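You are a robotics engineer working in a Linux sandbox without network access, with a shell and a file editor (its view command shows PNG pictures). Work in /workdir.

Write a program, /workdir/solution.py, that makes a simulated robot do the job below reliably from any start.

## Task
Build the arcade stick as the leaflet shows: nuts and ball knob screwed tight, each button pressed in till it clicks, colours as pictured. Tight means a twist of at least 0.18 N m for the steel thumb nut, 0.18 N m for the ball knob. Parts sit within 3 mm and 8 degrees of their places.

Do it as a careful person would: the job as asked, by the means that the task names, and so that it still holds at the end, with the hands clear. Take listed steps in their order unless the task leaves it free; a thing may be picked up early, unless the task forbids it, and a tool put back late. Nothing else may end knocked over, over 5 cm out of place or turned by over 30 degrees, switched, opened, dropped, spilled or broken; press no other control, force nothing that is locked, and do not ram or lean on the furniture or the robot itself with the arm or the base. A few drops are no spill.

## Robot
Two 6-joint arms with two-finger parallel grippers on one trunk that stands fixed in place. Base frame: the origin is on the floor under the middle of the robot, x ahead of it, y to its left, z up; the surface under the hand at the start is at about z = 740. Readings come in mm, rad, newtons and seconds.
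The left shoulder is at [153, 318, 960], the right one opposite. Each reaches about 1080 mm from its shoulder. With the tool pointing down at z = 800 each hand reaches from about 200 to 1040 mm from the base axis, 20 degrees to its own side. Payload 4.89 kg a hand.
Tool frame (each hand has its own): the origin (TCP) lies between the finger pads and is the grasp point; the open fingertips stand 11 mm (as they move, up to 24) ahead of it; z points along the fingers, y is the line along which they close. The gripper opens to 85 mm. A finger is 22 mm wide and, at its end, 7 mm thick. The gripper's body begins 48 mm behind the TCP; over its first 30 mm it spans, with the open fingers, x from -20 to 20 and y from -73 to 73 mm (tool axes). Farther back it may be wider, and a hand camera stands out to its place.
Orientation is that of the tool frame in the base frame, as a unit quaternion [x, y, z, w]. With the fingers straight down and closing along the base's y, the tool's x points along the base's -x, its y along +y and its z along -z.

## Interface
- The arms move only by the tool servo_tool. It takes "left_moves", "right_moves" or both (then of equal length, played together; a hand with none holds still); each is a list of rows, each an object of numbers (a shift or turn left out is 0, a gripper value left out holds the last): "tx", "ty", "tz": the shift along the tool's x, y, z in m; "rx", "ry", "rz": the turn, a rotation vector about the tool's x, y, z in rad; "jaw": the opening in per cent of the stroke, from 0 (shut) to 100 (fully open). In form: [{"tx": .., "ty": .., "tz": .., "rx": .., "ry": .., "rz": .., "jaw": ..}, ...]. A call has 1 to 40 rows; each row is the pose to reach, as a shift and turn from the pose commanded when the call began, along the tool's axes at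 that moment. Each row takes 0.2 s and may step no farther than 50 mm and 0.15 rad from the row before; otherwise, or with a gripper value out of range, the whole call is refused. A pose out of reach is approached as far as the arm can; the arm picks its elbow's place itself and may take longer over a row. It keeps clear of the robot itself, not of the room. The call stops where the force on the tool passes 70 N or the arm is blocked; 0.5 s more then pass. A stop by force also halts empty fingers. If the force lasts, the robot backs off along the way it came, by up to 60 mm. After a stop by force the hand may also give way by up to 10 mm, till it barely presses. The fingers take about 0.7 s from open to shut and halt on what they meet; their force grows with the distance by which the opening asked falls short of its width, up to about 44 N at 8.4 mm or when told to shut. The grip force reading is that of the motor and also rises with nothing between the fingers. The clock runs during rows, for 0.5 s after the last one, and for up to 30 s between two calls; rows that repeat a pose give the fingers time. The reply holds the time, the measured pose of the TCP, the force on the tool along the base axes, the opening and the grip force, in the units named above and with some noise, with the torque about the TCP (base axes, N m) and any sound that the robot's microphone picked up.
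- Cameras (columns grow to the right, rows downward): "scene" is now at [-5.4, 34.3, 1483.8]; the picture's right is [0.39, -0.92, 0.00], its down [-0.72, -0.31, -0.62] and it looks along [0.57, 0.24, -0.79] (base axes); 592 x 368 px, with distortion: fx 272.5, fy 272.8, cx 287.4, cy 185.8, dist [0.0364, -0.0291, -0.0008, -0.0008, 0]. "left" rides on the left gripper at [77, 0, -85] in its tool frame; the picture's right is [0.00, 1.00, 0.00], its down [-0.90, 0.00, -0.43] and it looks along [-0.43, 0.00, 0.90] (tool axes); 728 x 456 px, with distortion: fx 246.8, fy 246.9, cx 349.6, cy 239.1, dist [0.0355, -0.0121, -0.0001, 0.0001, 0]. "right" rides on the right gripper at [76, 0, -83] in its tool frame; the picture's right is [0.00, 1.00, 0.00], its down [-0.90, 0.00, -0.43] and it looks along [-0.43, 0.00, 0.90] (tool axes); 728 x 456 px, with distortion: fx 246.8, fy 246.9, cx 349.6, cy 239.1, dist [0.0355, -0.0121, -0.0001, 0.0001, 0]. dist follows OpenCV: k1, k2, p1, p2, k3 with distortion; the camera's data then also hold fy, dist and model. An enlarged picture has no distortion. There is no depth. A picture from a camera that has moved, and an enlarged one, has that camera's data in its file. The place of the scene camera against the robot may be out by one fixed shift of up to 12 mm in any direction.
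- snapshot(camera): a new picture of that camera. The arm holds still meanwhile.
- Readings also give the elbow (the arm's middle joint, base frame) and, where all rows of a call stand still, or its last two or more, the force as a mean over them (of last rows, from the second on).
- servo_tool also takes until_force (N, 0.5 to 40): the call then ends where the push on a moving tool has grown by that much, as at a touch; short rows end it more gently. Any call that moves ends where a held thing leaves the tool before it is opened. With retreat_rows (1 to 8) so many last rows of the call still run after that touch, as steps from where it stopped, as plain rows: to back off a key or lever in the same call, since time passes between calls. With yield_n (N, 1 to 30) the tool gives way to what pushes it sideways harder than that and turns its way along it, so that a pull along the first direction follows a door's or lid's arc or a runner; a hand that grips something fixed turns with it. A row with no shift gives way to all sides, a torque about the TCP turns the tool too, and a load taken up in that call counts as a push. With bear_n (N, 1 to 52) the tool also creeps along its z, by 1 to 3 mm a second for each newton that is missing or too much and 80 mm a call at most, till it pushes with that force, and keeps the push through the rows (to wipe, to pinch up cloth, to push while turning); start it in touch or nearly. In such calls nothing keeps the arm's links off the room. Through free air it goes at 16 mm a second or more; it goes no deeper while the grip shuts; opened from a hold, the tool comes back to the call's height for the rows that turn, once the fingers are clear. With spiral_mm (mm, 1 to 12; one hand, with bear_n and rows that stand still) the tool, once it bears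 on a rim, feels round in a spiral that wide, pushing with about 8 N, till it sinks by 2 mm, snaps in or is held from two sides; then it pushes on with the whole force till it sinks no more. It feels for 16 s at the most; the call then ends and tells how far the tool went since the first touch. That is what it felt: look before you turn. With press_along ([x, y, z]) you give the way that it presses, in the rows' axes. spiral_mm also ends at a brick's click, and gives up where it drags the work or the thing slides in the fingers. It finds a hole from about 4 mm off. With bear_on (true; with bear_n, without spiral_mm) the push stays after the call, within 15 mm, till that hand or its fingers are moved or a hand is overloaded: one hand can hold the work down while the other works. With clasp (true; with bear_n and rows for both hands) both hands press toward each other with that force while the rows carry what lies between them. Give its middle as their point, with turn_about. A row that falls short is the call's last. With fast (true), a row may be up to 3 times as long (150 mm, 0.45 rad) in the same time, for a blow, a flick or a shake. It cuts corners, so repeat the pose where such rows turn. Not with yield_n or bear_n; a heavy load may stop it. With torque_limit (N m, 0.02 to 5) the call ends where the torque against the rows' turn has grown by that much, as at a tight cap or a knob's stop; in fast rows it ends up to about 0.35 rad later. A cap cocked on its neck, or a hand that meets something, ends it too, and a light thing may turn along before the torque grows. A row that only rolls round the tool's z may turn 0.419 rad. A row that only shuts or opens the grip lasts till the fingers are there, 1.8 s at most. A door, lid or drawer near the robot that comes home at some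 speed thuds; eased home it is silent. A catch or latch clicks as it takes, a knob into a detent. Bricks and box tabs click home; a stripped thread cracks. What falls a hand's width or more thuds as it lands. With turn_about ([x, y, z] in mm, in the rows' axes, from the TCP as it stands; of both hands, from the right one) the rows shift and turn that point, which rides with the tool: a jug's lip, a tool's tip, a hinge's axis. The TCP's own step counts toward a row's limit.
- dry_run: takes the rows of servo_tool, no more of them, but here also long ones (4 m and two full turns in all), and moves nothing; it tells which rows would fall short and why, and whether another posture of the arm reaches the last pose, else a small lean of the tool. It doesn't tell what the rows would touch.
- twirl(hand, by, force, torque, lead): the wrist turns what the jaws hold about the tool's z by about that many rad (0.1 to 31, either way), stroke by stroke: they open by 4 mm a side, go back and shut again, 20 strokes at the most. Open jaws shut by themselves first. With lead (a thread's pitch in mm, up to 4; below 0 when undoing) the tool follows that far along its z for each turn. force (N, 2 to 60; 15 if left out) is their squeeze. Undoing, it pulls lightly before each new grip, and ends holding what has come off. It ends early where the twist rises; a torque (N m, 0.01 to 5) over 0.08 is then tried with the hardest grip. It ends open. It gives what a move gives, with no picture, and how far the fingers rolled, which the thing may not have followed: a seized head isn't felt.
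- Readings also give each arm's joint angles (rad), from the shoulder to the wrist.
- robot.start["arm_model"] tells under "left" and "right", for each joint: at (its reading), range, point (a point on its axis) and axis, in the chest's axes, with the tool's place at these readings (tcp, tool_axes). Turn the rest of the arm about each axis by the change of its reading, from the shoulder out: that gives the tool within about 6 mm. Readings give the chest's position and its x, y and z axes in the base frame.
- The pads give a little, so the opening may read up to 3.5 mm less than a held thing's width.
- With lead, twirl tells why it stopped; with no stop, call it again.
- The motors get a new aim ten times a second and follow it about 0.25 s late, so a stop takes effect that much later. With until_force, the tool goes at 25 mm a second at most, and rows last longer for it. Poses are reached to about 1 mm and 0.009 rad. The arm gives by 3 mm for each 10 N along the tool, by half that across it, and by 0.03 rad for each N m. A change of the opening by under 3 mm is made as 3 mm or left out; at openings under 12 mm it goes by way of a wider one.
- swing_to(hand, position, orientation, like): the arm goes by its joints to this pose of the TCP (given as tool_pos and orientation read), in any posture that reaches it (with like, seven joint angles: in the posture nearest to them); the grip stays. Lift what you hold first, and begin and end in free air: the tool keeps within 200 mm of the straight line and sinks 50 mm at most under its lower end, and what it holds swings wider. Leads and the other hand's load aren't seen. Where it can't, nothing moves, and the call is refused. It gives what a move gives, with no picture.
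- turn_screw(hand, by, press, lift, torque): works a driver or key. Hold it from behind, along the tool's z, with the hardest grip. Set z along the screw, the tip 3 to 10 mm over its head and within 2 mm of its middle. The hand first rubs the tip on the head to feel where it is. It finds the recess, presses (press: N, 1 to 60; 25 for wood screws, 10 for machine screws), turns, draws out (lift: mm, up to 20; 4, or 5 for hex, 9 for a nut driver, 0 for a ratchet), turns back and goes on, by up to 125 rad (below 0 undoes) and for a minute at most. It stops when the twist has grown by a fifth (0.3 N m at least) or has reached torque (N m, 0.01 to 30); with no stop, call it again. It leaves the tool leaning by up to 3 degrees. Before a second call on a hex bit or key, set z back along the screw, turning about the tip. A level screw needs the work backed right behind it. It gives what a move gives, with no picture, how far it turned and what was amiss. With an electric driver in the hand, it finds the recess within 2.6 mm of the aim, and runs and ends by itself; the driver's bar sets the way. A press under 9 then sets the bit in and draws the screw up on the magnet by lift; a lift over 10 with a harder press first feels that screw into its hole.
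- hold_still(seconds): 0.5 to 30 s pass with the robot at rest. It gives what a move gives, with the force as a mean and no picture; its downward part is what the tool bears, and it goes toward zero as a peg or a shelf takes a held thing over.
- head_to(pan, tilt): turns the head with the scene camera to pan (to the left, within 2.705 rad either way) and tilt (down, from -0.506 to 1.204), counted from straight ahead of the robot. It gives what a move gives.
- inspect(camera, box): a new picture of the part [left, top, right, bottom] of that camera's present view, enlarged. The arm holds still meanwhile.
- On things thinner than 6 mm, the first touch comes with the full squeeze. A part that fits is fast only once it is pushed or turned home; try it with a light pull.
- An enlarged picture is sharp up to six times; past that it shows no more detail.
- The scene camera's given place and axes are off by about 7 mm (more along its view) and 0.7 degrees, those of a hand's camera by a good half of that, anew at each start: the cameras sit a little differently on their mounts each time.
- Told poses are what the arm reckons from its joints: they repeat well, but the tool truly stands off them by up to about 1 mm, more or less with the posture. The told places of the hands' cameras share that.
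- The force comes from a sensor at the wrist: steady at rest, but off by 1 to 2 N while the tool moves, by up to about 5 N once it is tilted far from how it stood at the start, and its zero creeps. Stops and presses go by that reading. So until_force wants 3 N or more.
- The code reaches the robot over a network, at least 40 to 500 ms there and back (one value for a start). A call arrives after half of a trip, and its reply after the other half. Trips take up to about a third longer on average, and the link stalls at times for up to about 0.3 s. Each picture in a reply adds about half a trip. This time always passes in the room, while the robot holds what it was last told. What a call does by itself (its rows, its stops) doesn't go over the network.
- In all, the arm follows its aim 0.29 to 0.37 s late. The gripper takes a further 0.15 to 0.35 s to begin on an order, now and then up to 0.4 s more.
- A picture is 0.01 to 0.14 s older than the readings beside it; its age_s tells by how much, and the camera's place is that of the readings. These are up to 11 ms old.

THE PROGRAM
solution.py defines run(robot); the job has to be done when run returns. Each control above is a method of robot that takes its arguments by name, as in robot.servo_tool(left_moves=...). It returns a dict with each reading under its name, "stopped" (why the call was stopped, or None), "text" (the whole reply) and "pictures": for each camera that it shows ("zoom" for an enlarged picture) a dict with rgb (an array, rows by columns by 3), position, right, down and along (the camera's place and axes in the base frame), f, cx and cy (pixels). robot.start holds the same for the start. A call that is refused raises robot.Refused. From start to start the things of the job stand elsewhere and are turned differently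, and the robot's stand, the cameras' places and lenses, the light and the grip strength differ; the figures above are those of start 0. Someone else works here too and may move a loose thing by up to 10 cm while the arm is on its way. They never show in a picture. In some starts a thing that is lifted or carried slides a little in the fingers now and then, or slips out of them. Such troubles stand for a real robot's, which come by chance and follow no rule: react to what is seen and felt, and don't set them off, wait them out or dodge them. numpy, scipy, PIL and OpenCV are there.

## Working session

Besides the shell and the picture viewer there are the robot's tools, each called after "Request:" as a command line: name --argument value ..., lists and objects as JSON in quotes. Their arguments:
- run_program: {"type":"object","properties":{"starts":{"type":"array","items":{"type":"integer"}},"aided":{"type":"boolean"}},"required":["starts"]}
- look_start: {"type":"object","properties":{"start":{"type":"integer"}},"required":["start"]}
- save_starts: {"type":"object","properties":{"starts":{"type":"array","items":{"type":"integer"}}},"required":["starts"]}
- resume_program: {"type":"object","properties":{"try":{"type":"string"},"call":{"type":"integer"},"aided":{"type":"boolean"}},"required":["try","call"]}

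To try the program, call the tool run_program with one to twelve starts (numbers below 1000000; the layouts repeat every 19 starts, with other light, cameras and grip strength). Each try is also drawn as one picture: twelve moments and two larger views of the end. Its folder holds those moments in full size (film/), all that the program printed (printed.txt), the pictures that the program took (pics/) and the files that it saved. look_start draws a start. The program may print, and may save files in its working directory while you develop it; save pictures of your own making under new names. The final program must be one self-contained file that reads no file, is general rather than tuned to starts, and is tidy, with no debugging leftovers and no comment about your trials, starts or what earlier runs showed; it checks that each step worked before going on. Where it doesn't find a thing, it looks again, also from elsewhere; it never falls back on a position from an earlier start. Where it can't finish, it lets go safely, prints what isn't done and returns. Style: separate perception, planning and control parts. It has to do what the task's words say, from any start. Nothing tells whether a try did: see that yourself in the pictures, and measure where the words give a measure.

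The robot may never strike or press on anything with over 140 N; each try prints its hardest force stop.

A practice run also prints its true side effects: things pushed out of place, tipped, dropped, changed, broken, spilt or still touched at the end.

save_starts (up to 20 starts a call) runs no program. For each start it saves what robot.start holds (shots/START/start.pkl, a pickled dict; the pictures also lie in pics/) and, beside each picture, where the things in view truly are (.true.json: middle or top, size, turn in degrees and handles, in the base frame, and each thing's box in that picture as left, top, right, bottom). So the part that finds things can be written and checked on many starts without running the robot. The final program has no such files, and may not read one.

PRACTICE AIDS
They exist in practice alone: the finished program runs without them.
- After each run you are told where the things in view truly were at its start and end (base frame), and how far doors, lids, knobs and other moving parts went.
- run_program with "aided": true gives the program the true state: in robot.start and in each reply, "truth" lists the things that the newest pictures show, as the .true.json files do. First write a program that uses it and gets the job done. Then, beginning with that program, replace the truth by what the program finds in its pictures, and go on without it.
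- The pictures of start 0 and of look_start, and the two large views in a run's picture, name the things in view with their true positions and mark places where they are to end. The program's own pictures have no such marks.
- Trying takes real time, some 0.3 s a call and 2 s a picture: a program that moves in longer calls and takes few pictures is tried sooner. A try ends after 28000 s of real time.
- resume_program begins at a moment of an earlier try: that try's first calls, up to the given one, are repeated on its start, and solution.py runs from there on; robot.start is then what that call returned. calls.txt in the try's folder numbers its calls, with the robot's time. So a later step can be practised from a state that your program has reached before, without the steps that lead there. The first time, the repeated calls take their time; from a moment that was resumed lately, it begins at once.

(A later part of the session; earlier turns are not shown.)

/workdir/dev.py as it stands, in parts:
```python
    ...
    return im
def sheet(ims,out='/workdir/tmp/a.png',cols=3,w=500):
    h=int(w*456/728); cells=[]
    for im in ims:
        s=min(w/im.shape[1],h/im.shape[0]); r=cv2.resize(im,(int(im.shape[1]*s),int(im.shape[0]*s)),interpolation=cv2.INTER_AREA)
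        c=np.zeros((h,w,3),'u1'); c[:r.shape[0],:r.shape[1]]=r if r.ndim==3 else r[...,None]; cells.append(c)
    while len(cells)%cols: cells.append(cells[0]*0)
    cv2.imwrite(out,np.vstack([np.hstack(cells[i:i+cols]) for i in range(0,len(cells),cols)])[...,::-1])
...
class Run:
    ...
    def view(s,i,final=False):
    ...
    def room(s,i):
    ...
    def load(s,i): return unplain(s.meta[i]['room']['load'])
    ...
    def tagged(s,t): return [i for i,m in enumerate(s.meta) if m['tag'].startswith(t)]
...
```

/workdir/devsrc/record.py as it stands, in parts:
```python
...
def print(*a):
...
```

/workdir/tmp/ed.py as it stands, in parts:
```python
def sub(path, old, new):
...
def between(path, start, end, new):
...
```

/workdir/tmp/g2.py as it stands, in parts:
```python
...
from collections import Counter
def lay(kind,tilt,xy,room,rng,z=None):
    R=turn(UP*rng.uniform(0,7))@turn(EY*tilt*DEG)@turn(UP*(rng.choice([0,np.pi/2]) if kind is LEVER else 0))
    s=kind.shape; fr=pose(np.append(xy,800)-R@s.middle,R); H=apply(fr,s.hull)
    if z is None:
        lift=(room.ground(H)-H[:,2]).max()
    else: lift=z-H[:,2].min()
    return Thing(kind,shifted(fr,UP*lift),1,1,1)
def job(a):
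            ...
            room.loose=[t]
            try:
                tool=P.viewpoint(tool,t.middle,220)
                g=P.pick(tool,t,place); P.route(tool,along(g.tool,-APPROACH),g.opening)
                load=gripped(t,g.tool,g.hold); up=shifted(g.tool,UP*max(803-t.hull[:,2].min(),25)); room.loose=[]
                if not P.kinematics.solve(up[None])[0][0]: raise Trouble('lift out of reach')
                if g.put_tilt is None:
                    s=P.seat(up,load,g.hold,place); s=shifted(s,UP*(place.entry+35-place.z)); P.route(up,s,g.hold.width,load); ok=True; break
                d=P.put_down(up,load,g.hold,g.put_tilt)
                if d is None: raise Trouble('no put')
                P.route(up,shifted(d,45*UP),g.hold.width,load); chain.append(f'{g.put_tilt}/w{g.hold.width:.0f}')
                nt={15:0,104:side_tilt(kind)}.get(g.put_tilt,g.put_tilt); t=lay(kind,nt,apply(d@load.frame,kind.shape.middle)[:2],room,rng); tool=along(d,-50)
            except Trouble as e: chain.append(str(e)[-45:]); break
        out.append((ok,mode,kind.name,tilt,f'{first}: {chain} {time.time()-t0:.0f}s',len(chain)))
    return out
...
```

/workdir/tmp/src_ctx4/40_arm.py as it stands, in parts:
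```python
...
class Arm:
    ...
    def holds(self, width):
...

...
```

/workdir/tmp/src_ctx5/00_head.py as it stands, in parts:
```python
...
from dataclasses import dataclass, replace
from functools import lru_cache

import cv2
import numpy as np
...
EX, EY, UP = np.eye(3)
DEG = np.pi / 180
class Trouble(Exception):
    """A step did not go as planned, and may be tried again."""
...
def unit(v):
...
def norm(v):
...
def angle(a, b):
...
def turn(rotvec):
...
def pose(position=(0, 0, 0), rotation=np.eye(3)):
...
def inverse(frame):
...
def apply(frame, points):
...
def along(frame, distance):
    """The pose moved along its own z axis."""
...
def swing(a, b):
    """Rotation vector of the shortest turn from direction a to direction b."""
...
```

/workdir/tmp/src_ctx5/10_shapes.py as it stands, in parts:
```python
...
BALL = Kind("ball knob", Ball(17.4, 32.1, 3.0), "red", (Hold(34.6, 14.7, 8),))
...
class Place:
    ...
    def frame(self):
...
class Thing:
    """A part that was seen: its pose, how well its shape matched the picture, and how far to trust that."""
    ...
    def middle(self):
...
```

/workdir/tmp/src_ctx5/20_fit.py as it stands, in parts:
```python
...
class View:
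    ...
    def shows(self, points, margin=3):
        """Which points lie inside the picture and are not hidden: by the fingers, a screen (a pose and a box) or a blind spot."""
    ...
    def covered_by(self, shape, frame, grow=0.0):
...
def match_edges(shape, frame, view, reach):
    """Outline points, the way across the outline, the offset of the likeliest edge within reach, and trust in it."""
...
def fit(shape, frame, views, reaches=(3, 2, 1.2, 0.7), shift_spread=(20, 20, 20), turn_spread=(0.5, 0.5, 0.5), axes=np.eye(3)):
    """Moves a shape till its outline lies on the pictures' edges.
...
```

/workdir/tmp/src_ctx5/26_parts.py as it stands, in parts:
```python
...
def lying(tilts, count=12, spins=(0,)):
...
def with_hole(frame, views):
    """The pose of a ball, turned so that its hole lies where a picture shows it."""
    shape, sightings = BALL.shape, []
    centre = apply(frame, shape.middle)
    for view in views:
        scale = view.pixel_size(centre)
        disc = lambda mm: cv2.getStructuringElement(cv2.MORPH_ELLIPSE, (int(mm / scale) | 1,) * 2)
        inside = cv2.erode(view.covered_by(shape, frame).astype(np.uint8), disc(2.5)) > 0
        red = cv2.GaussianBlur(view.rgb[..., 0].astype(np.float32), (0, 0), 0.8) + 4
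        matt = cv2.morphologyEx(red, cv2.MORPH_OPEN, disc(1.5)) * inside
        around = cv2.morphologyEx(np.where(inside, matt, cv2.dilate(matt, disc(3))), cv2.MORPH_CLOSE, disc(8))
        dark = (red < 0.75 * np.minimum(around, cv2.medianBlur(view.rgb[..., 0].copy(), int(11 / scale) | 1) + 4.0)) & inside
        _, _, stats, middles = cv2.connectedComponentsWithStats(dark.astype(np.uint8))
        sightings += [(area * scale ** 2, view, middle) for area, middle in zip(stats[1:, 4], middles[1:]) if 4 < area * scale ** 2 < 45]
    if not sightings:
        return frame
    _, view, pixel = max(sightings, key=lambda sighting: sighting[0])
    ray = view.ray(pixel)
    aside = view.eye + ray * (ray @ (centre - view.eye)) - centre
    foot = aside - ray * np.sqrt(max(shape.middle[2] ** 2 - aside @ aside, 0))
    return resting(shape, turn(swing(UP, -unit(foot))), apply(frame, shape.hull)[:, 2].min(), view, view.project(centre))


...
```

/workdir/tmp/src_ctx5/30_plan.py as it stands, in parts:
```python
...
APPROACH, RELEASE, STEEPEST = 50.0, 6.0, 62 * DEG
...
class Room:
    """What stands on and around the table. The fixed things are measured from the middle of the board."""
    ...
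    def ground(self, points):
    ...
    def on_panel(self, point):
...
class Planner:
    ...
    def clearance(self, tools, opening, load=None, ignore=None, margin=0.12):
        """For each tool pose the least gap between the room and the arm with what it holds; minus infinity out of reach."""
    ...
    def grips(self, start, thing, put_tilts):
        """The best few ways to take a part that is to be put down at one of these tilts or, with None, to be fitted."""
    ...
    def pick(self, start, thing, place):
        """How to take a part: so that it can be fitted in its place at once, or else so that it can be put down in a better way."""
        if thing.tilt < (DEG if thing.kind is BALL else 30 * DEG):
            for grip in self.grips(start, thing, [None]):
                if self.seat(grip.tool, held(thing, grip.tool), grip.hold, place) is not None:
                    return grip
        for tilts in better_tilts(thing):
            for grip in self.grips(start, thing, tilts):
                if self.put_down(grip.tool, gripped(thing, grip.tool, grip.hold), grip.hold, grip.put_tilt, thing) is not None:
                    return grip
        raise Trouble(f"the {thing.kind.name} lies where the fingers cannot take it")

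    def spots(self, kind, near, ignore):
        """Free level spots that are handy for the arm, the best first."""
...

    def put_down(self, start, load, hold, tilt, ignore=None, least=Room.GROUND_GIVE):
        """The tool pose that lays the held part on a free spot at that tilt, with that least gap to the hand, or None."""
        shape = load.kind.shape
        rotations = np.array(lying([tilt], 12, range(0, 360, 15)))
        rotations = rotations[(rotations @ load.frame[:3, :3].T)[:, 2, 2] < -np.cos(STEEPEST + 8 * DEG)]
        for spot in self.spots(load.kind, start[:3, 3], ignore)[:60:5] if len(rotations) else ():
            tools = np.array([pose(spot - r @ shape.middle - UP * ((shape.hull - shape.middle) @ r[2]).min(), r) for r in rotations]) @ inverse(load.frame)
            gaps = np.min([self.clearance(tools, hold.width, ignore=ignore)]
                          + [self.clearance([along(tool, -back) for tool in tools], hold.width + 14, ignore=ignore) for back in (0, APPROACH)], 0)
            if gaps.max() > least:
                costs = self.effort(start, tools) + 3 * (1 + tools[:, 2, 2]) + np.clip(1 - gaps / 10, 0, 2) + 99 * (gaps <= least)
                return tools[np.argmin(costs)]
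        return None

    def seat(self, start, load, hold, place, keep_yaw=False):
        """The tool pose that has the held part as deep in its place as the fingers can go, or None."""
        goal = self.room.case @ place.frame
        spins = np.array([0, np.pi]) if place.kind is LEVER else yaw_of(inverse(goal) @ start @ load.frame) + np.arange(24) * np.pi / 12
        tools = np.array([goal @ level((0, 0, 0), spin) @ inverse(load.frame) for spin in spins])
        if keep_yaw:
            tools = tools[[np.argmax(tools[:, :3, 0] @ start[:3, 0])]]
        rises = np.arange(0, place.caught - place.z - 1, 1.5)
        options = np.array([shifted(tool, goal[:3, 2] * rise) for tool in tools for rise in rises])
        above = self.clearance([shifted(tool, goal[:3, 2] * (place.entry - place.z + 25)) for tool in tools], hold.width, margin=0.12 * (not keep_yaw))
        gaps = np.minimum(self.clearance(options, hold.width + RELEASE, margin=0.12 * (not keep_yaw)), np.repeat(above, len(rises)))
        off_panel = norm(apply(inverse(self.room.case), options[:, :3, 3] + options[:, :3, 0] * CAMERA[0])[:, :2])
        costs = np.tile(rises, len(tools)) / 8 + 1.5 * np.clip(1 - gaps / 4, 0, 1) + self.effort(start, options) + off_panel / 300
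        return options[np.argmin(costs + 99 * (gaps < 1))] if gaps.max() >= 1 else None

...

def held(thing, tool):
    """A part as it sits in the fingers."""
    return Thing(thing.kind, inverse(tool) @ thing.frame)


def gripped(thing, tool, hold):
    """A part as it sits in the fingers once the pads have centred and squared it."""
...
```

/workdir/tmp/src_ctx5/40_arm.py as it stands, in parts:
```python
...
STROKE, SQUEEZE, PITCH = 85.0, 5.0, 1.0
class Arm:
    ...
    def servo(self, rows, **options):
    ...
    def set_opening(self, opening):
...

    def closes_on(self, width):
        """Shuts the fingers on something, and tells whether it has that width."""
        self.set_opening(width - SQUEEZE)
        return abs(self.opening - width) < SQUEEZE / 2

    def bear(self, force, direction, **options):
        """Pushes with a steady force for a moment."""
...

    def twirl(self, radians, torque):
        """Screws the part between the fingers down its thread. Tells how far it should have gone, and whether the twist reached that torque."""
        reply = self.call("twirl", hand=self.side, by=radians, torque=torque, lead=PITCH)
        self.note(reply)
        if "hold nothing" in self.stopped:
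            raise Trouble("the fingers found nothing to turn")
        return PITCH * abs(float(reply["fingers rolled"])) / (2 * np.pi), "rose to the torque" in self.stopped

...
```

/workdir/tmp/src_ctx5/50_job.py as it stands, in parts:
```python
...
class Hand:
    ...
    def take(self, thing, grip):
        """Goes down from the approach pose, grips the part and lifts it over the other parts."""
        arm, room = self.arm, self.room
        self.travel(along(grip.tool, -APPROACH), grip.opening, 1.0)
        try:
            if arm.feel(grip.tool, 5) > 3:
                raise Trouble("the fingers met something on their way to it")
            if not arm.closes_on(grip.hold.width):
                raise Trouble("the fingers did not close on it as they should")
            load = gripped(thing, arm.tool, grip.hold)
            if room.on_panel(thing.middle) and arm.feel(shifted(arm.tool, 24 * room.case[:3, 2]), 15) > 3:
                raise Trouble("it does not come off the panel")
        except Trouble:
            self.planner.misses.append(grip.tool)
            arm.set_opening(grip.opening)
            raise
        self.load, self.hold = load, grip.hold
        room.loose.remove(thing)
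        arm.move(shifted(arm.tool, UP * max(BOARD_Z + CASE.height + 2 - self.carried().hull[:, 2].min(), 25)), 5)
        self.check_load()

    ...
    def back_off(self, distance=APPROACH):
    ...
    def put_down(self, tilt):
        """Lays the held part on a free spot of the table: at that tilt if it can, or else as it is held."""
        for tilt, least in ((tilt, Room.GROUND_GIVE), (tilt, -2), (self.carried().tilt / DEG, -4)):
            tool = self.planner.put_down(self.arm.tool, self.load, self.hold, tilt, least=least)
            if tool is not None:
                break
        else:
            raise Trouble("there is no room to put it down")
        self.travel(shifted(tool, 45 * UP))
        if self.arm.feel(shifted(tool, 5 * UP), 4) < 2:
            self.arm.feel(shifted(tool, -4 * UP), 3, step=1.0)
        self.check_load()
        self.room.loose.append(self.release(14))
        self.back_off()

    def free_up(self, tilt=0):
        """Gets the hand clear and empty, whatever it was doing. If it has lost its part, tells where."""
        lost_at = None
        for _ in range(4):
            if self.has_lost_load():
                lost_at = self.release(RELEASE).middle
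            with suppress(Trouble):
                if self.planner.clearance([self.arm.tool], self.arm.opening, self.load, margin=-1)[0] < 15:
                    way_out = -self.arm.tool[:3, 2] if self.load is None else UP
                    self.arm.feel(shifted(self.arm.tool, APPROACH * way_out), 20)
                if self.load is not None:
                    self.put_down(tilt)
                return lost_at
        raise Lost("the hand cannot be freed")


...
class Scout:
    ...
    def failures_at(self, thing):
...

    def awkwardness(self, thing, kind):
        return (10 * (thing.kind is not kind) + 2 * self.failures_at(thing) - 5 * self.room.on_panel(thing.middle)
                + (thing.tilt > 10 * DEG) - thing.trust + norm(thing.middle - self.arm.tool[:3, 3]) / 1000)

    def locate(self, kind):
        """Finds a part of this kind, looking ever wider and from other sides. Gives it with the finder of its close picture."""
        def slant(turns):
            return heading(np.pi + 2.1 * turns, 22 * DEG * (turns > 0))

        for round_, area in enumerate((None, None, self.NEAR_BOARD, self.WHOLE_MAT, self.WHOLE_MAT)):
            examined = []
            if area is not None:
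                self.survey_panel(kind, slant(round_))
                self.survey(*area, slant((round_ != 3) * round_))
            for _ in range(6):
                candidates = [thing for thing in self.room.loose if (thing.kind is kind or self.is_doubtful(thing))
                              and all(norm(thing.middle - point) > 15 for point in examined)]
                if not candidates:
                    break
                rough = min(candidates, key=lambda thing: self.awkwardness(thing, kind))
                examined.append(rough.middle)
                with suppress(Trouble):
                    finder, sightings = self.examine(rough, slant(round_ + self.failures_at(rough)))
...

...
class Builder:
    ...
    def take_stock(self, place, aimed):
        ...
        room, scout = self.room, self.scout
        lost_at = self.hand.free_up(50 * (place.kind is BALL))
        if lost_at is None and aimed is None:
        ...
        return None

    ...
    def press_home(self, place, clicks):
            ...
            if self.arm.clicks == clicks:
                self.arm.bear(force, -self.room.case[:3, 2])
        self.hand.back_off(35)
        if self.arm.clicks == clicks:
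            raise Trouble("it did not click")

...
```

```bash
cd /workdir; for s in 9 12; do grep -B3 -A16 "PRINT lever" runs/013_start$s/log.txt | cut -c1-210; echo; done; grep -B5 -A14 "PRINT yellow button: it has left" runs/013_start14/log.txt | cut -c1-210;  grep -B5 -A14 "PRINT thumb nut: it has left" runs/013_start3/log.txt | cut -c1-210
```

```text
[74 s c40 p17] closes_on (9.80)  -> True at [563.6 371.2 801.9] F[0.1, -0.2, 0.7] w8.8   
[75 s c41 p17]     stopped in row 2 (left hand): the held thing left the tool; the commanded pose is now the measured one
[75 s c41 p17] take (<lever unit [563.6 370.7 770. ] t0 s0.82 tr0.81> <grip w9.8 o26 lean0 c0.0 putNone>) RAISED Trouble('stopped in row 2 (left hand): the held thing left the tool; the commanded pose is now th
[75 s c41 p17] PRINT lever unit: stopped in row 2 (left hand): the held thing left the tool; the commanded pose is now the measured one
[76 s c42 p17] free_up (0)  -> [563.9 370.4 833.1]  
[76 s c42 p17] sees_in_place (<place lever unit -92.00 -5.00>)  -> False  
[78 s c44 p18] track_case (.)  -> True [710.83, 393.75, 799.89] yaw -89.92 tilt 0.20 sup 0.73 
[80 s c46 p19] track_case (.)  -> True [710.75, 393.58, 800.51] yaw -89.93 tilt 0.30 sup 0.68 
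[80 s c46 p19] survey_panel (lever unit)  -> None lever0 thumb2 shaft1 dust 1 ball 1 white3 blue 2 red b1 yello2 green2 somet1 cpu 1.2
[95 s c52 p22] survey ([-336.3 -184. ] [-16.3 136. ])  -> None lever1 thumb2 shaft1 dust 1 ball 1 white3 blue 2 red b1 yello2 green2 somet1 cpu 6.9
[95 s c52 p22] take_stock (<place lever unit -92.00 -5.00> None)  -> None  cpu 8.4
[98 s c54 p23] examine (<lever unit [535.3 376.4 769.8] t0 s0.73 tr0.00> [ 0.2 -0.3  0.9])  -> (. (<lever unit [536.  376.2 769.6] t0 s0.79 tr0.77>))  
[98 s c54 p23] locate (lever unit)  -> (<lever unit [536.  376.2 769.6] t0 s0.79 tr0.77> .)  
[98 s c54 p23] pick ([603.9 300.3 924. ] <lever unit [536.  376.2 769.6] t0 s0.79 tr0.77> <place lever unit -92.00 -5.00>)  -> <grip w9.8 o26 lean0 c0.1 putNone>  
[100 s c56 p24] second_look (<lever unit [536.  376.2 769.6] t0 s0.79 tr0.77> .)  -> <lever unit [536.2 376.2 770. ] t0 s0.81 tr0.77>  
[100 s c56 p24] pick ([535.4 377.  852.6] <lever unit [536.2 376.2 770. ] t0 s0.81 tr0.77> <place lever unit -92.00 -5.00>)  -> <grip w9.8 o26 lean0 c0.0 putNone>  
[106 s c58 p24] feel ([536.2 376.2 802.2] 5)  -> 0.67 at [536.1 375.9 802.8] F[0.2, 0.1, 0.3] w26.4   
[108 s c59 p24] closes_on (9.80)  -> True at [536.3 375.6 802.9] F[0.5, -0.2, 0.5] w8.8   
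[109 s c60 p24] take (<lever unit [536.2 376.2 770. ] t0 s0.81 tr0.77> <grip w9.8 o26 lean0 c0.0 putNone>)  -> None  
[115 s c62 p25] fit_in_fingers (<lever unit [ 0.3  0.  32.9] t180 s0.00 tr0.00> .)  -> <lever unit [ 0.7  0.2 34.6] t180 s0.59 tr0.00>  

[117 s c55 p20] closes_on (9.80)  -> True at [551.4 765.  802.2] F[-0.1, 0.4, 1.0] w9.0   
[118 s c56 p20]     stopped in row 2 (left hand): the held thing left the tool; the commanded pose is now the measured one
[118 s c56 p20] take (<lever unit [551.8 764.9 770. ] t0 s0.85 tr0.78> <grip w9.8 o26 lean0 c0.0 putNone>) RAISED Trouble('stopped in row 2 (left hand): the held thing left the tool; the commanded pose is now t
[118 s c56 p20] PRINT lever unit: stopped in row 2 (left hand): the held thing left the tool; the commanded pose is now the measured one
[120 s c57 p20] free_up (0)  -> [551.8 765.1 833.3]  
[125 s c61 p22] survey ([-380.  261.] [-79.2 560. ])  -> None lever1 thumb2 shaft2 dust 0 ball 1 white3 blue 2 red b2 yello2 green2 somet0 cpu 2.9
[125 s c61 p22] take_stock (<place lever unit -92.00 -5.00> None)  -> None  cpu 2.9
[130 s c63 p23] examine (<lever unit [563.5 791.5 769.8] t0 s0.75 tr0.00> [ 0.2 -0.3  0.9])  -> (. (<lever unit [563.7 791.2 769.6] t0 s0.80 tr0.78>))  
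[130 s c63 p23] locate (lever unit)  -> (<lever unit [563.7 791.2 769.6] t0 s0.80 tr0.78> .)  
[130 s c63 p23] pick ([636.6 733.8 931.4] <lever unit [563.7 791.2 769.6] t0 s0.80 tr0.78> <place lever unit -92.00 -5.00>)  -> <grip w9.8 o26 lean0 c0.1 putNone>  
[133 s c65 p24] second_look (<lever unit [563.7 791.2 769.6] t0 s0.80 tr0.78> .)  -> <lever unit [563.6 791.2 770. ] t0 s0.80 tr0.78>  
[133 s c65 p24] pick ([563.1 791.  852.1] <lever unit [563.6 791.2 770. ] t0 s0.80 tr0.78> <place lever unit -92.00 -5.00>)  -> <grip w9.8 o26 lean0 c0.0 putNone>  
[139 s c67 p24] feel ([563.6 791.2 802.2] 5)  -> 0.93 at [564.2 791.6 801.6] F[-0.5, 0.3, 0.0] w25.9   
[141 s c68 p24] closes_on (9.80)  -> True at [564.2 791.6 801.5] F[-0.3, 0.1, 0.5] w9.0   
[142 s c69 p24] take (<lever unit [563.6 791.2 770. ] t0 s0.80 tr0.78> <grip w9.8 o26 lean0 c0.0 putNone>)  -> None  
[146 s c71 p25] fit_in_fingers (<lever unit [ 0.7 -0.  31.5] t180 s0.00 tr0.00> .)  -> <lever unit [ 0.7  0.  33. ] t180 s0.78 tr0.00>  
[146 s c72 p26] track_case (.)  -> True [648.74, 345.17, 797.59] yaw 28.65 tilt 3.05 sup 0.95 
[156 s c76 p26] feel ([569.2 296.8 828.5] 10) {'step': 1.5} -> 2.27 at [568.5 296.9 830.7] F[-2.0, 0.2, 4.4] w9.0   
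[160 s c78 p26] set_in (<place lever unit -92.00 -5.00>)  -> <place lever unit -92.00 -5.00>  
[160 s c79 p27] sits (<place lever unit -92.00 -5.00> [648.7 345.2 797.6] .)  -> True sup 0.66 0.37 0.29 

[1050 s c381 p74] feel ([465.4 -77.8 777.7] 5)  -> 0.37 at [465.2 -78.  777.9] F[0.9, -1.0, 0.6] w49.7   
[1051 s c382 p74] closes_on (33.20)  -> True at [465.3 -77.9 777.9] F[0.6, -1.2, 0.6] w33.3   
[1052 s c383 p74] take (<yellow button [465.4 -77.8 754.5] t0 s0.90 tr0.97> <grip w33.2 o49 lean0 c0.0 putNone>)  -> None  
[1055 s c384 p74]     stopped in row 9 (left hand): the held thing left the tool; the commanded pose is now the measured one
[1055 s c384 p74] set_in (<place yellow button 78.00 16.00>) RAISED Trouble('it has left the fingers')
[1055 s c384 p74] PRINT yellow button: it has left the fingers
[1056 s c385 p74] free_up (0)  -> [665.4 200.1 819.4]  
[1056 s c385 p74] sees_in_place (<place yellow button 78.00 16.00>)  -> False  
[1058 s c387 p75] track_case (.)  -> True [506.55, 312.22, 797.89] yaw -31.98 tilt 2.86 sup 0.96 
[1061 s c389 p76] track_case (.)  -> True [506.3, 311.89, 798.26] yaw -31.99 tilt 2.89 sup 0.92 
[1061 s c389 p76] survey_panel (yellow button)  -> None lever0 thumb0 shaft0 dust 0 ball 0 white0 blue 1 red b1 yello1 green2 somet0 
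[1068 s c395 p79] survey ([-134.5 -254.4] [185.5  65.6])  -> None lever0 thumb0 shaft0 dust 0 ball 0 white0 blue 1 red b1 yello2 green2 somet0 cpu 1.4
[1068 s c395 p79] take_stock (<place yellow button 78.00 16.00> None)  -> None  cpu 2.1
[1073 s c397 p80] examine (<yellow button [821.2 -51.6 754.4] t0 s0.86 tr0.00> [-0.  0.  1.])  -> (. (<yellow button [820.8 -53.2 754.5] t0 s0.94 tr0.94>))  
[1073 s c397 p80] locate (yellow button)  -> (<yellow button [820.8 -53.2 754.5] t0 s0.94 tr0.94> .)  
[1073 s c397 p80] pick ([821.1  -4.4 886.4] <yellow button [820.8 -53.2 754.5] t0 s0.94 tr0.94> <place yellow button 78.00 16.00>)  -> <grip w33.2 o49 lean0 c0.1 putNone>  
[1075 s c399 p81] second_look (<yellow button [820.8 -53.2 754.5] t0 s0.94 tr0.94> .)  -> <yellow button [820.6 -53.2 754.5] t0 s0.94 tr0.94>  
[1075 s c399 p81] pick ([821.2 -53.6 829.7] <yellow button [820.6 -53.2 754.5] t0 s0.94 tr0.94> <place yellow button 78.00 16.00>)  -> <grip w33.2 o49 lean0 c0.1 putNone>  
[1083 s c402 p81] feel ([820.6 -53.2 777.7] 5)  -> 0.88 at [820.4 -52.4 777.3] F[0.8, -1.2, 0.2] w49.1   
[1085 s c403 p81] closes_on (33.20)  -> True at [820.3 -52.4 777.5] F[0.7, -1.3, 0.1] w33.3   
[380 s c106 p29] feel ([472.5 756.2 768.9] 5)  -> 0.36 at [472.8 756.  768.8] F[0.2, 0.6, 0.4] w41.6   
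[383 s c107 p29] closes_on (25.50)  -> True at [472.8 756.  768.8] F[0.2, 0.5, 0.5] w26.0   
[384 s c108 p29] take (<thumb nut [472.5 756.2 747.4] t0 s0.77 tr0.80> <grip w25.5 o42 lean0 c0.1 putNone>)  -> None  
[388 s c109 p29]     stopped in row 16 (left hand): the held thing left the tool; the commanded pose is now the measured one
[388 s c109 p29] set_in (<place thumb nut -92.00 41.00>) RAISED Trouble('it has left the fingers')
[388 s c109 p29] PRINT thumb nut: it has left the fingers
[390 s c110 p29] free_up (0)  -> [463.7 601.7 810.2]  
[397 s c114 p31] survey ([-380.    47.9] [-65.6 367.9])  -> None lever0 thumb1 shaft1 dust 1 ball 1 white3 blue 2 red b2 yello2 green2 somet0 cpu 1.4
[397 s c114 p31] take_stock (<place thumb nut -92.00 41.00> None)  -> None  cpu 1.4
[401 s c116 p32] examine (<thumb nut [465.1 624.2 747.4] t0 s0.82 tr0.00> [-0.  0.  1.])  -> (. (<thumb nut [465.6 623.7 747.4] t0 s0.77 tr0.77> <shaft sleeve [525.6 602.6 754.6] t0 s0.88 tr0.87>))  
[401 s c116 p32] locate (thumb nut)  -> (<thumb nut [465.6 623.7 747.4] t0 s0.77 tr0.77> .)  
[401 s c116 p32] pick ([511.6 624.2 880.1] <thumb nut [465.6 623.7 747.4] t0 s0.77 tr0.77> <place thumb nut -92.00 41.00>)  -> <grip w25.5 o42 lean0 c0.1 putNone>  
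[404 s c118 p33] second_look (<thumb nut [465.6 623.7 747.4] t0 s0.77 tr0.77> .)  -> <thumb nut [465.4 623.8 747.4] t0 s0.78 tr0.77>  
[404 s c118 p33] pick ([466.  624.  818.9] <thumb nut [465.4 623.8 747.4] t0 s0.78 tr0.77> <place thumb nut -92.00 41.00>)  -> <grip w25.5 o42 lean0 c0.1 putNone>  
[409 s c120 p33] feel ([465.4 623.7 768.9] 5)  -> 0.55 at [465.  623.6 769.2] F[0.6, 0.5, 0.1] w42.0   
[412 s c121 p33] closes_on (25.50)  -> True at [464.9 623.5 769.3] F[0.2, 0.0, 2.6] w25.5   
[414 s c122 p33] take (<thumb nut [465.4 623.8 747.4] t0 s0.78 tr0.77> <grip w25.5 o42 lean0 c0.1 putNone>)  -> None  
[421 s c125 p34] fit_in_fingers (<thumb nut [-0.6  0.  21.9] t180 s0.00 tr0.00> .)  -> <thumb nut [-0.1  0.1 21.8] t180 s0.58 tr0.00>  
[421 s c126 p35] track_case (.)  -> True [569.23, 387.07, 797.02] yaw 8.65 tilt 1.52 sup 0.95 
[429 s c130 p35] feel ([471.5 413.7 827.8] 10) {'step': 1.5} -> 7.79 at [471.7 413.5 835.6] F[0.2, 0.5, 0.8] w25.5 stopped in row 8 (left hand): the force on the tool changed by as much as was asked; the c  
```

```bash
cd /workdir; cat > tmp/t.py <<'EOF'
exec(open('/workdir/dev.py').read())
for s in (0,1,3,6,7,8,9,10,11,12,14,17):
    r=Run(f'013_start{s}'); out=[]
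    for i in [i for i in r.tagged('5 ') if 'examine' in r.meta[i]['caller'] or 'second_look' in r.meta[i]['caller']][:4]:
        v=r.view(i); T=[t for t in r.meta[i]['truth'] if 'ball' in t['name'] and t['centre'][2]>700]
        if not T: continue
        c=np.array(T[0]['centre'],float); c[2]=(752 if c[2]>762 else 740)+(14.7 if T[0]['tilt']<10 else 17.3)
        if not v.shows(c[None],40)[0]: continue
        fr=fit(BALL.shape,pose(c-BALL.shape.middle),[v],(3,2,1.2),(5,5,0.01),(1e-3,)*3)
        P,A,o,w=match_edges(BALL.shape,fr,v,1.5); sg=np.sign(((P-apply(fr,BALL.shape.middle))*A).sum(1))
        out.append(f'{i}:{np.median(o*sg):.2f}/{np.std(o*sg):.2f}')
    print(s,*out)
EOF
python3 tmp/t.py
```

```text
0 39:-0.19/0.50 43:-0.20/0.20
1 39:-0.23/0.26 43:-0.14/0.18
3 45:-0.29/0.82
6 40:-0.20/0.21 44:-0.21/0.13
7 39:-0.18/0.24 43:0.00/0.23
8 39:-0.22/0.15 40:-0.14/0.41 41:-0.18/0.27 42:-0.37/0.25
9 45:-0.30/0.42 49:-0.28/0.25
10 43:-0.28/0.14 47:0.01/0.17
11 39:-0.16/0.30 40:-0.05/0.11 41:-0.29/0.44 42:-0.11/0.38
12 46:-0.20/0.35 50:-0.13/0.15
14 41:-0.31/0.16 45:-0.05/0.07
17 38:-0.16/0.31 39:-0.17/0.11 40:-0.17/0.32 41:-0.15/0.10
```

```bash
cd /workdir; cat > tmp/e1.py <<'EOF'
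import sys; sys.path.insert(0,'/workdir/tmp')
from ed import *
# ease off after pressing
sub('src/40_arm.py','''    def twirl(self''','''    def ease_off(self):
        """Takes back a hard push, under which the arm has sprung away from the pose it was told."""
        self.servo([{"tz": -0.015}, {"tz": -0.03}])

    def twirl(self''')
sub('src/50_job.py','''                self.arm.bear(force, -self.room.case[:3, 2])
        self.hand.back_off(35)
''','''                self.arm.bear(force, -self.room.case[:3, 2])
        self.arm.ease_off()
        self.hand.back_off(20)
''')
# a body grip may end on the rim
sub('src/40_arm.py','''    def closes_on(self, width):
        """Shuts the fingers on something, and tells whether it has that width."""
        self.set_opening(width - SQUEEZE)
        return abs(self.opening - width) < SQUEEZE / 2
''','''    def closes_on(self, width, widest=0.0):
        """Shuts the fingers on something, and tells whether it has that width, or else one up to the widest."""
        self.set_opening(width - SQUEEZE)
        return width - SQUEEZE / 2 < self.opening < max(width, widest) + SQUEEZE / 2
''')
sub('src/50_job.py','''arm.closes_on(grip.hold.width):''','''arm.closes_on(grip.hold.width, 0 if grip.hold.endwise else thing.kind.holds[0].width):''')
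# the hole lies within the red
sub('src/26_parts.py','''        inside = cv2.erode(view.covered_by(shape, frame).astype(np.uint8), disc(2.5)) > 0
        red = cv2.GaussianBlur(view.rgb[..., 0].astype(np.float32), (0, 0), 0.8) + 4
''','''        red, green, blue = np.moveaxis(cv2.GaussianBlur(view.rgb.astype(np.float32), (0, 0), 0.8) + 4, -1, 0)
        shown = np.argwhere((view.covered_by(shape, frame) & (red > 1.4 * np.maximum(green, blue))).T).astype(np.int32)
        if len(shown) < 3:
            continue
        inside = cv2.erode(cv2.fillConvexPoly(np.zeros(red.shape, np.uint8), cv2.convexHull(shown), 1), disc(2.5)) > 0
''')
between('src/50_job.py','    def awkwardness(','    def locate(','''    def awkwardness(self, thing, kind):
        """The order to look at things in: the handiest of this kind first, and then those most likely to have been mistaken."""
        effort = 2 * self.failures_at(thing) + norm(thing.middle - self.arm.tool[:3, 3]) / 1000
        if thing.kind is not kind:
            return effort + 10 + 3 * thing.trust
        return effort - 5 * self.room.on_panel(thing.middle) + (thing.tilt > 10 * DEG) - thing.trust

''')
# look ahead when a part is laid on its side
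between('src/30_plan.py','    def put_down(self','    def seat(self','''    def put_poses(self, start, load, hold, tilt, ignore=None, least=Room.GROUND_GIVE):
        """Tool poses that lay the held part on a free spot at that tilt, with that least gap to the hand, the best first."""
        rotations = np.array(lying([tilt], 12, range(0, 360, 15)))
        rotations = rotations[(rotations @ load.frame[:3, :3].T)[:, 2, 2] < -np.cos(STEEPEST + 8 * DEG)]
        for spot in self.spots(load.kind, start[:3, 3], ignore)[:60:5] if len(rotations) else ():
            tools = np.array([laid(load.kind.shape, rotation, spot) for rotation in rotations]) @ inverse(load.frame)
            gaps = np.min([self.clearance(tools, hold.width, ignore=ignore)]
                          + [self.clearance([along(tool, -back) for tool in tools], hold.width + 14, ignore=ignore) for back in (0, APPROACH)], 0)
            order = np.argsort(self.effort(start, tools) + 3 * (1 + tools[:, 2, 2]) + np.clip(1 - gaps / 10, 0, 2))
            order = order[gaps[order] > least]
            headings = np.unique(rotations[order, :, 2].round(2) + 0.0, axis=0, return_index=True)[1]
            yield from tools[order[np.sort(headings)]]

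    def is_handy(self, tool, load):
        """Whether a part that is let go from this pose can be taken on from there: on its side, it must point a way the hand can lean."""
        thing = Thing(load.kind, tool @ load.frame)
        if abs(thing.frame[2, 2]) > 0.7:
            return True
        spot = np.append(thing.middle[:2], self.room.ground(thing.middle))
        thing.frame = laid(load.kind.shape, turn(swing(UP, unit(thing.frame[:3, 2] * [1, 1, 0]))), spot)
        return any(grip.cost < 3.5 for grip in self.grips(tool, thing, (0, 15)))

''')
sub('src/30_plan.py','''                if self.put_down(grip.tool, gripped(thing, grip.tool, grip.hold), grip.hold, grip.put_tilt, thing) is not None:
''','''                if next(self.put_poses(grip.tool, gripped(thing, grip.tool, grip.hold), grip.hold, grip.put_tilt, thing), None) is not None:
''')
sub('src/30_plan.py','''def held(thing, tool):''','''def laid(shape, rotation, spot):
    """The pose of a shape that lies on level ground with its middle over that spot."""
    return pose(spot - rotation @ shape.middle - UP * ((shape.hull - shape.middle) @ rotation[2]).min(), rotation)


def held(thing, tool):''')
sub('src/50_job.py','''            tool = self.planner.put_down(self.arm.tool, self.load, self.hold, tilt, least=least)
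            if tool is not None:
                break
        else:
            raise Trouble("there is no room to put it down")
''','''            tools = list(islice(self.planner.put_poses(self.arm.tool, self.load, self.hold, tilt, least=least), 16 if tilt > 30 else 1))
            if tools:
                break
        else:
            raise Trouble("there is no room to put it down")
        tool = next((tool for tool in tools if self.planner.is_handy(tool, self.load)), tools[0])
''')
sub('src/00_head.py','from functools import lru_cache\n','from functools import lru_cache\nfrom itertools import islice\n')
sub('src/50_job.py','def free_up(self, tilt=0):','def free_up(self):')
sub('src/50_job.py','''                    self.put_down(tilt)
                return lost_at''','''                    self.put_down(0)
                return lost_at''')
sub('src/50_job.py','self.hand.free_up(50 * (place.kind is BALL))','self.hand.free_up()')
sub('tmp/g2.py','''                d=P.put_down(up,load,g.hold,g.put_tilt)
                if d is None: raise Trouble('no put')
''','''                D=list(islice(P.put_poses(up,load,g.hold,g.put_tilt),16))
                if not D: raise Trouble('no put')
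                d=next((d for d in D if P.is_handy(d,load)),None)
                if d is None: d=D[0]; chain.append('unhandy')
''')
sub('tmp/g2.py','''t=lay(kind,nt,apply(d@load.frame,kind.shape.middle)[:2],room,rng); tool''','''t=lay(kind,nt,apply(d@load.frame,kind.shape.middle)[:2],room,rng,None,np.arctan2(*(d@load.frame)[1::-1,2])); tool''')
sub('tmp/g2.py','''def lay(kind,tilt,xy,room,rng,z=None):
    R=turn(UP*rng.uniform(0,7))''','''def lay(kind,tilt,xy,room,rng,z=None,yaw=None):
    R=turn(UP*(rng.uniform(0,7) if yaw is None else yaw))''')
EOF
python3 tmp/e1.py; cat > tmp/t.py <<'EOF'
exec(open('/workdir/dev.py').read())
bad=n=0
for name in [f'013_start{s}' for s in (0,1,3,6,7,8,9,10,11,12,14,17)]+['012_start11','012_start2','012_start5']:
    r=Run(name)
    for i in [i for i in r.tagged('5 ') if {'examine','second_look','find_hole'}&set(r.meta[i]['caller'])]:
        v=r.view(i); T=[t for t in r.meta[i]['truth'] if 'ball' in t['name'] and t['centre'][2]>700]
        if not T: continue
        c=np.array(T[0]['centre'],float); c[2]=(752 if c[2]>762 else 740)+(14.7 if T[0]['tilt']<10 else 17.3)
        if not v.shows(c[None],40)[0]: continue
        fr=fit(BALL.shape,pose(c-BALL.shape.middle),[v],(3,2,1.2),(5,5,0.01),(1e-3,)*3)
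        t=angle(with_hole(fr,[v])[:3,2],UP)/DEG; n+=1
        if abs(t-T[0]['tilt'])>6: bad+=1; print(name,i,r.meta[i]['caller'][-3],round(t),T[0]['tilt'],'view tilt',round(angle(v.eye-c,UP)/DEG))
print(n,bad)
EOF
python3 tmp/t.py; time timeout 500 python3 tmp/g2.py mat,edge,panel 24 100
```

```text
013_start3 56 fetch 0 142 view tilt 50
013_start3 60 fetch 0 93 view tilt 14
013_start8 40 fetch 0 142 view tilt 51
013_start8 42 fetch 0 93 view tilt 68
013_start11 42 fetch 0 93 view tilt 5
013_start17 41 fetch 0 93 view tilt 25
013_start17 43 fetch 0 93 view tilt 26
013_start17 45 fetch 0 93 view tilt 25
013_start17 47 fetch 0 93 view tilt 25
013_start17 49 fetch 0 93 view tilt 26
013_start17 51 fetch 0 93 view tilt 24
013_start17 53 fetch 0 93 view tilt 25
013_start17 55 fetch 0 93 view tilt 26
013_start17 57 fetch 0 93 view tilt 25
013_start17 59 fetch 0 93 view tilt 25
013_start17 61 fetch 0 93 view tilt 26
013_start17 63 fetch 0 93 view tilt 24
013_start17 65 fetch 0 93 view tilt 25
013_start17 67 fetch 0 93 view tilt 26
013_start17 69 fetch 0 93 view tilt 26
013_start17 73 fetch 0 116 view tilt 26
012_start11 39 fetch 0 93 view tilt 21
117 22
ok  0 edge thumb nut t180 at [ 53. 415.] ([678. 808.]): ['180/w26', '104/w26', '15/w26'] 10s
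BAD 12 mat lever unit t0 at [ 293. -349.] ([1085.   -4.]): ['er unit lies where the fingers cannot take it'] 0s
BAD 16 mat shaft sleeve t90 at [  34. -416.] ([ 823. -123.]): [' sleeve lies where the fingers cannot take it'] 0s
BAD 0 mat thumb nut t0 at [ 191. -253.] ([818. 140.]): ['there is no clear path for the hand'] 1s
Counter({(np.str_('panel'), True): 67, (np.str_('mat'), True): 59, (np.str_('edge'), True): 39, (np.str_('mat'), False): 3})
real	1m29.307s
user	2m48.751s
sys	0m5.440s
```

```bash
cd /workdir && wc -l src/*.py && ls runs
```

```text
   129 src/00_head.py
   272 src/10_shapes.py
   170 src/20_fit.py
   107 src/24_layout.py
   403 src/26_parts.py
   406 src/30_plan.py
   113 src/40_arm.py
   508 src/50_job.py
  2108 total
002_start0
003_start2
003_start8
004_start0
005_start15
005_start2
005_start7
005_start8
006_start2
007_start2
008_start2
009_start2
010_start0
010_start10
010_start11
010_start12
010_start13
010_start15
010_start16
010_start17
010_start2
010_start5
010_start7
010_start8
011_start1
011_start2
011_start4
012_start0
012_start1
012_start10
012_start11
012_start12
012_start2
012_start3
012_start5
012_start6
012_start7
012_start8
012_start9
013_start0
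013_start1
013_start10
013_start11
013_start12
013_start14
013_start17
013_start3
013_start6
013_start7
013_start8
013_start9
```

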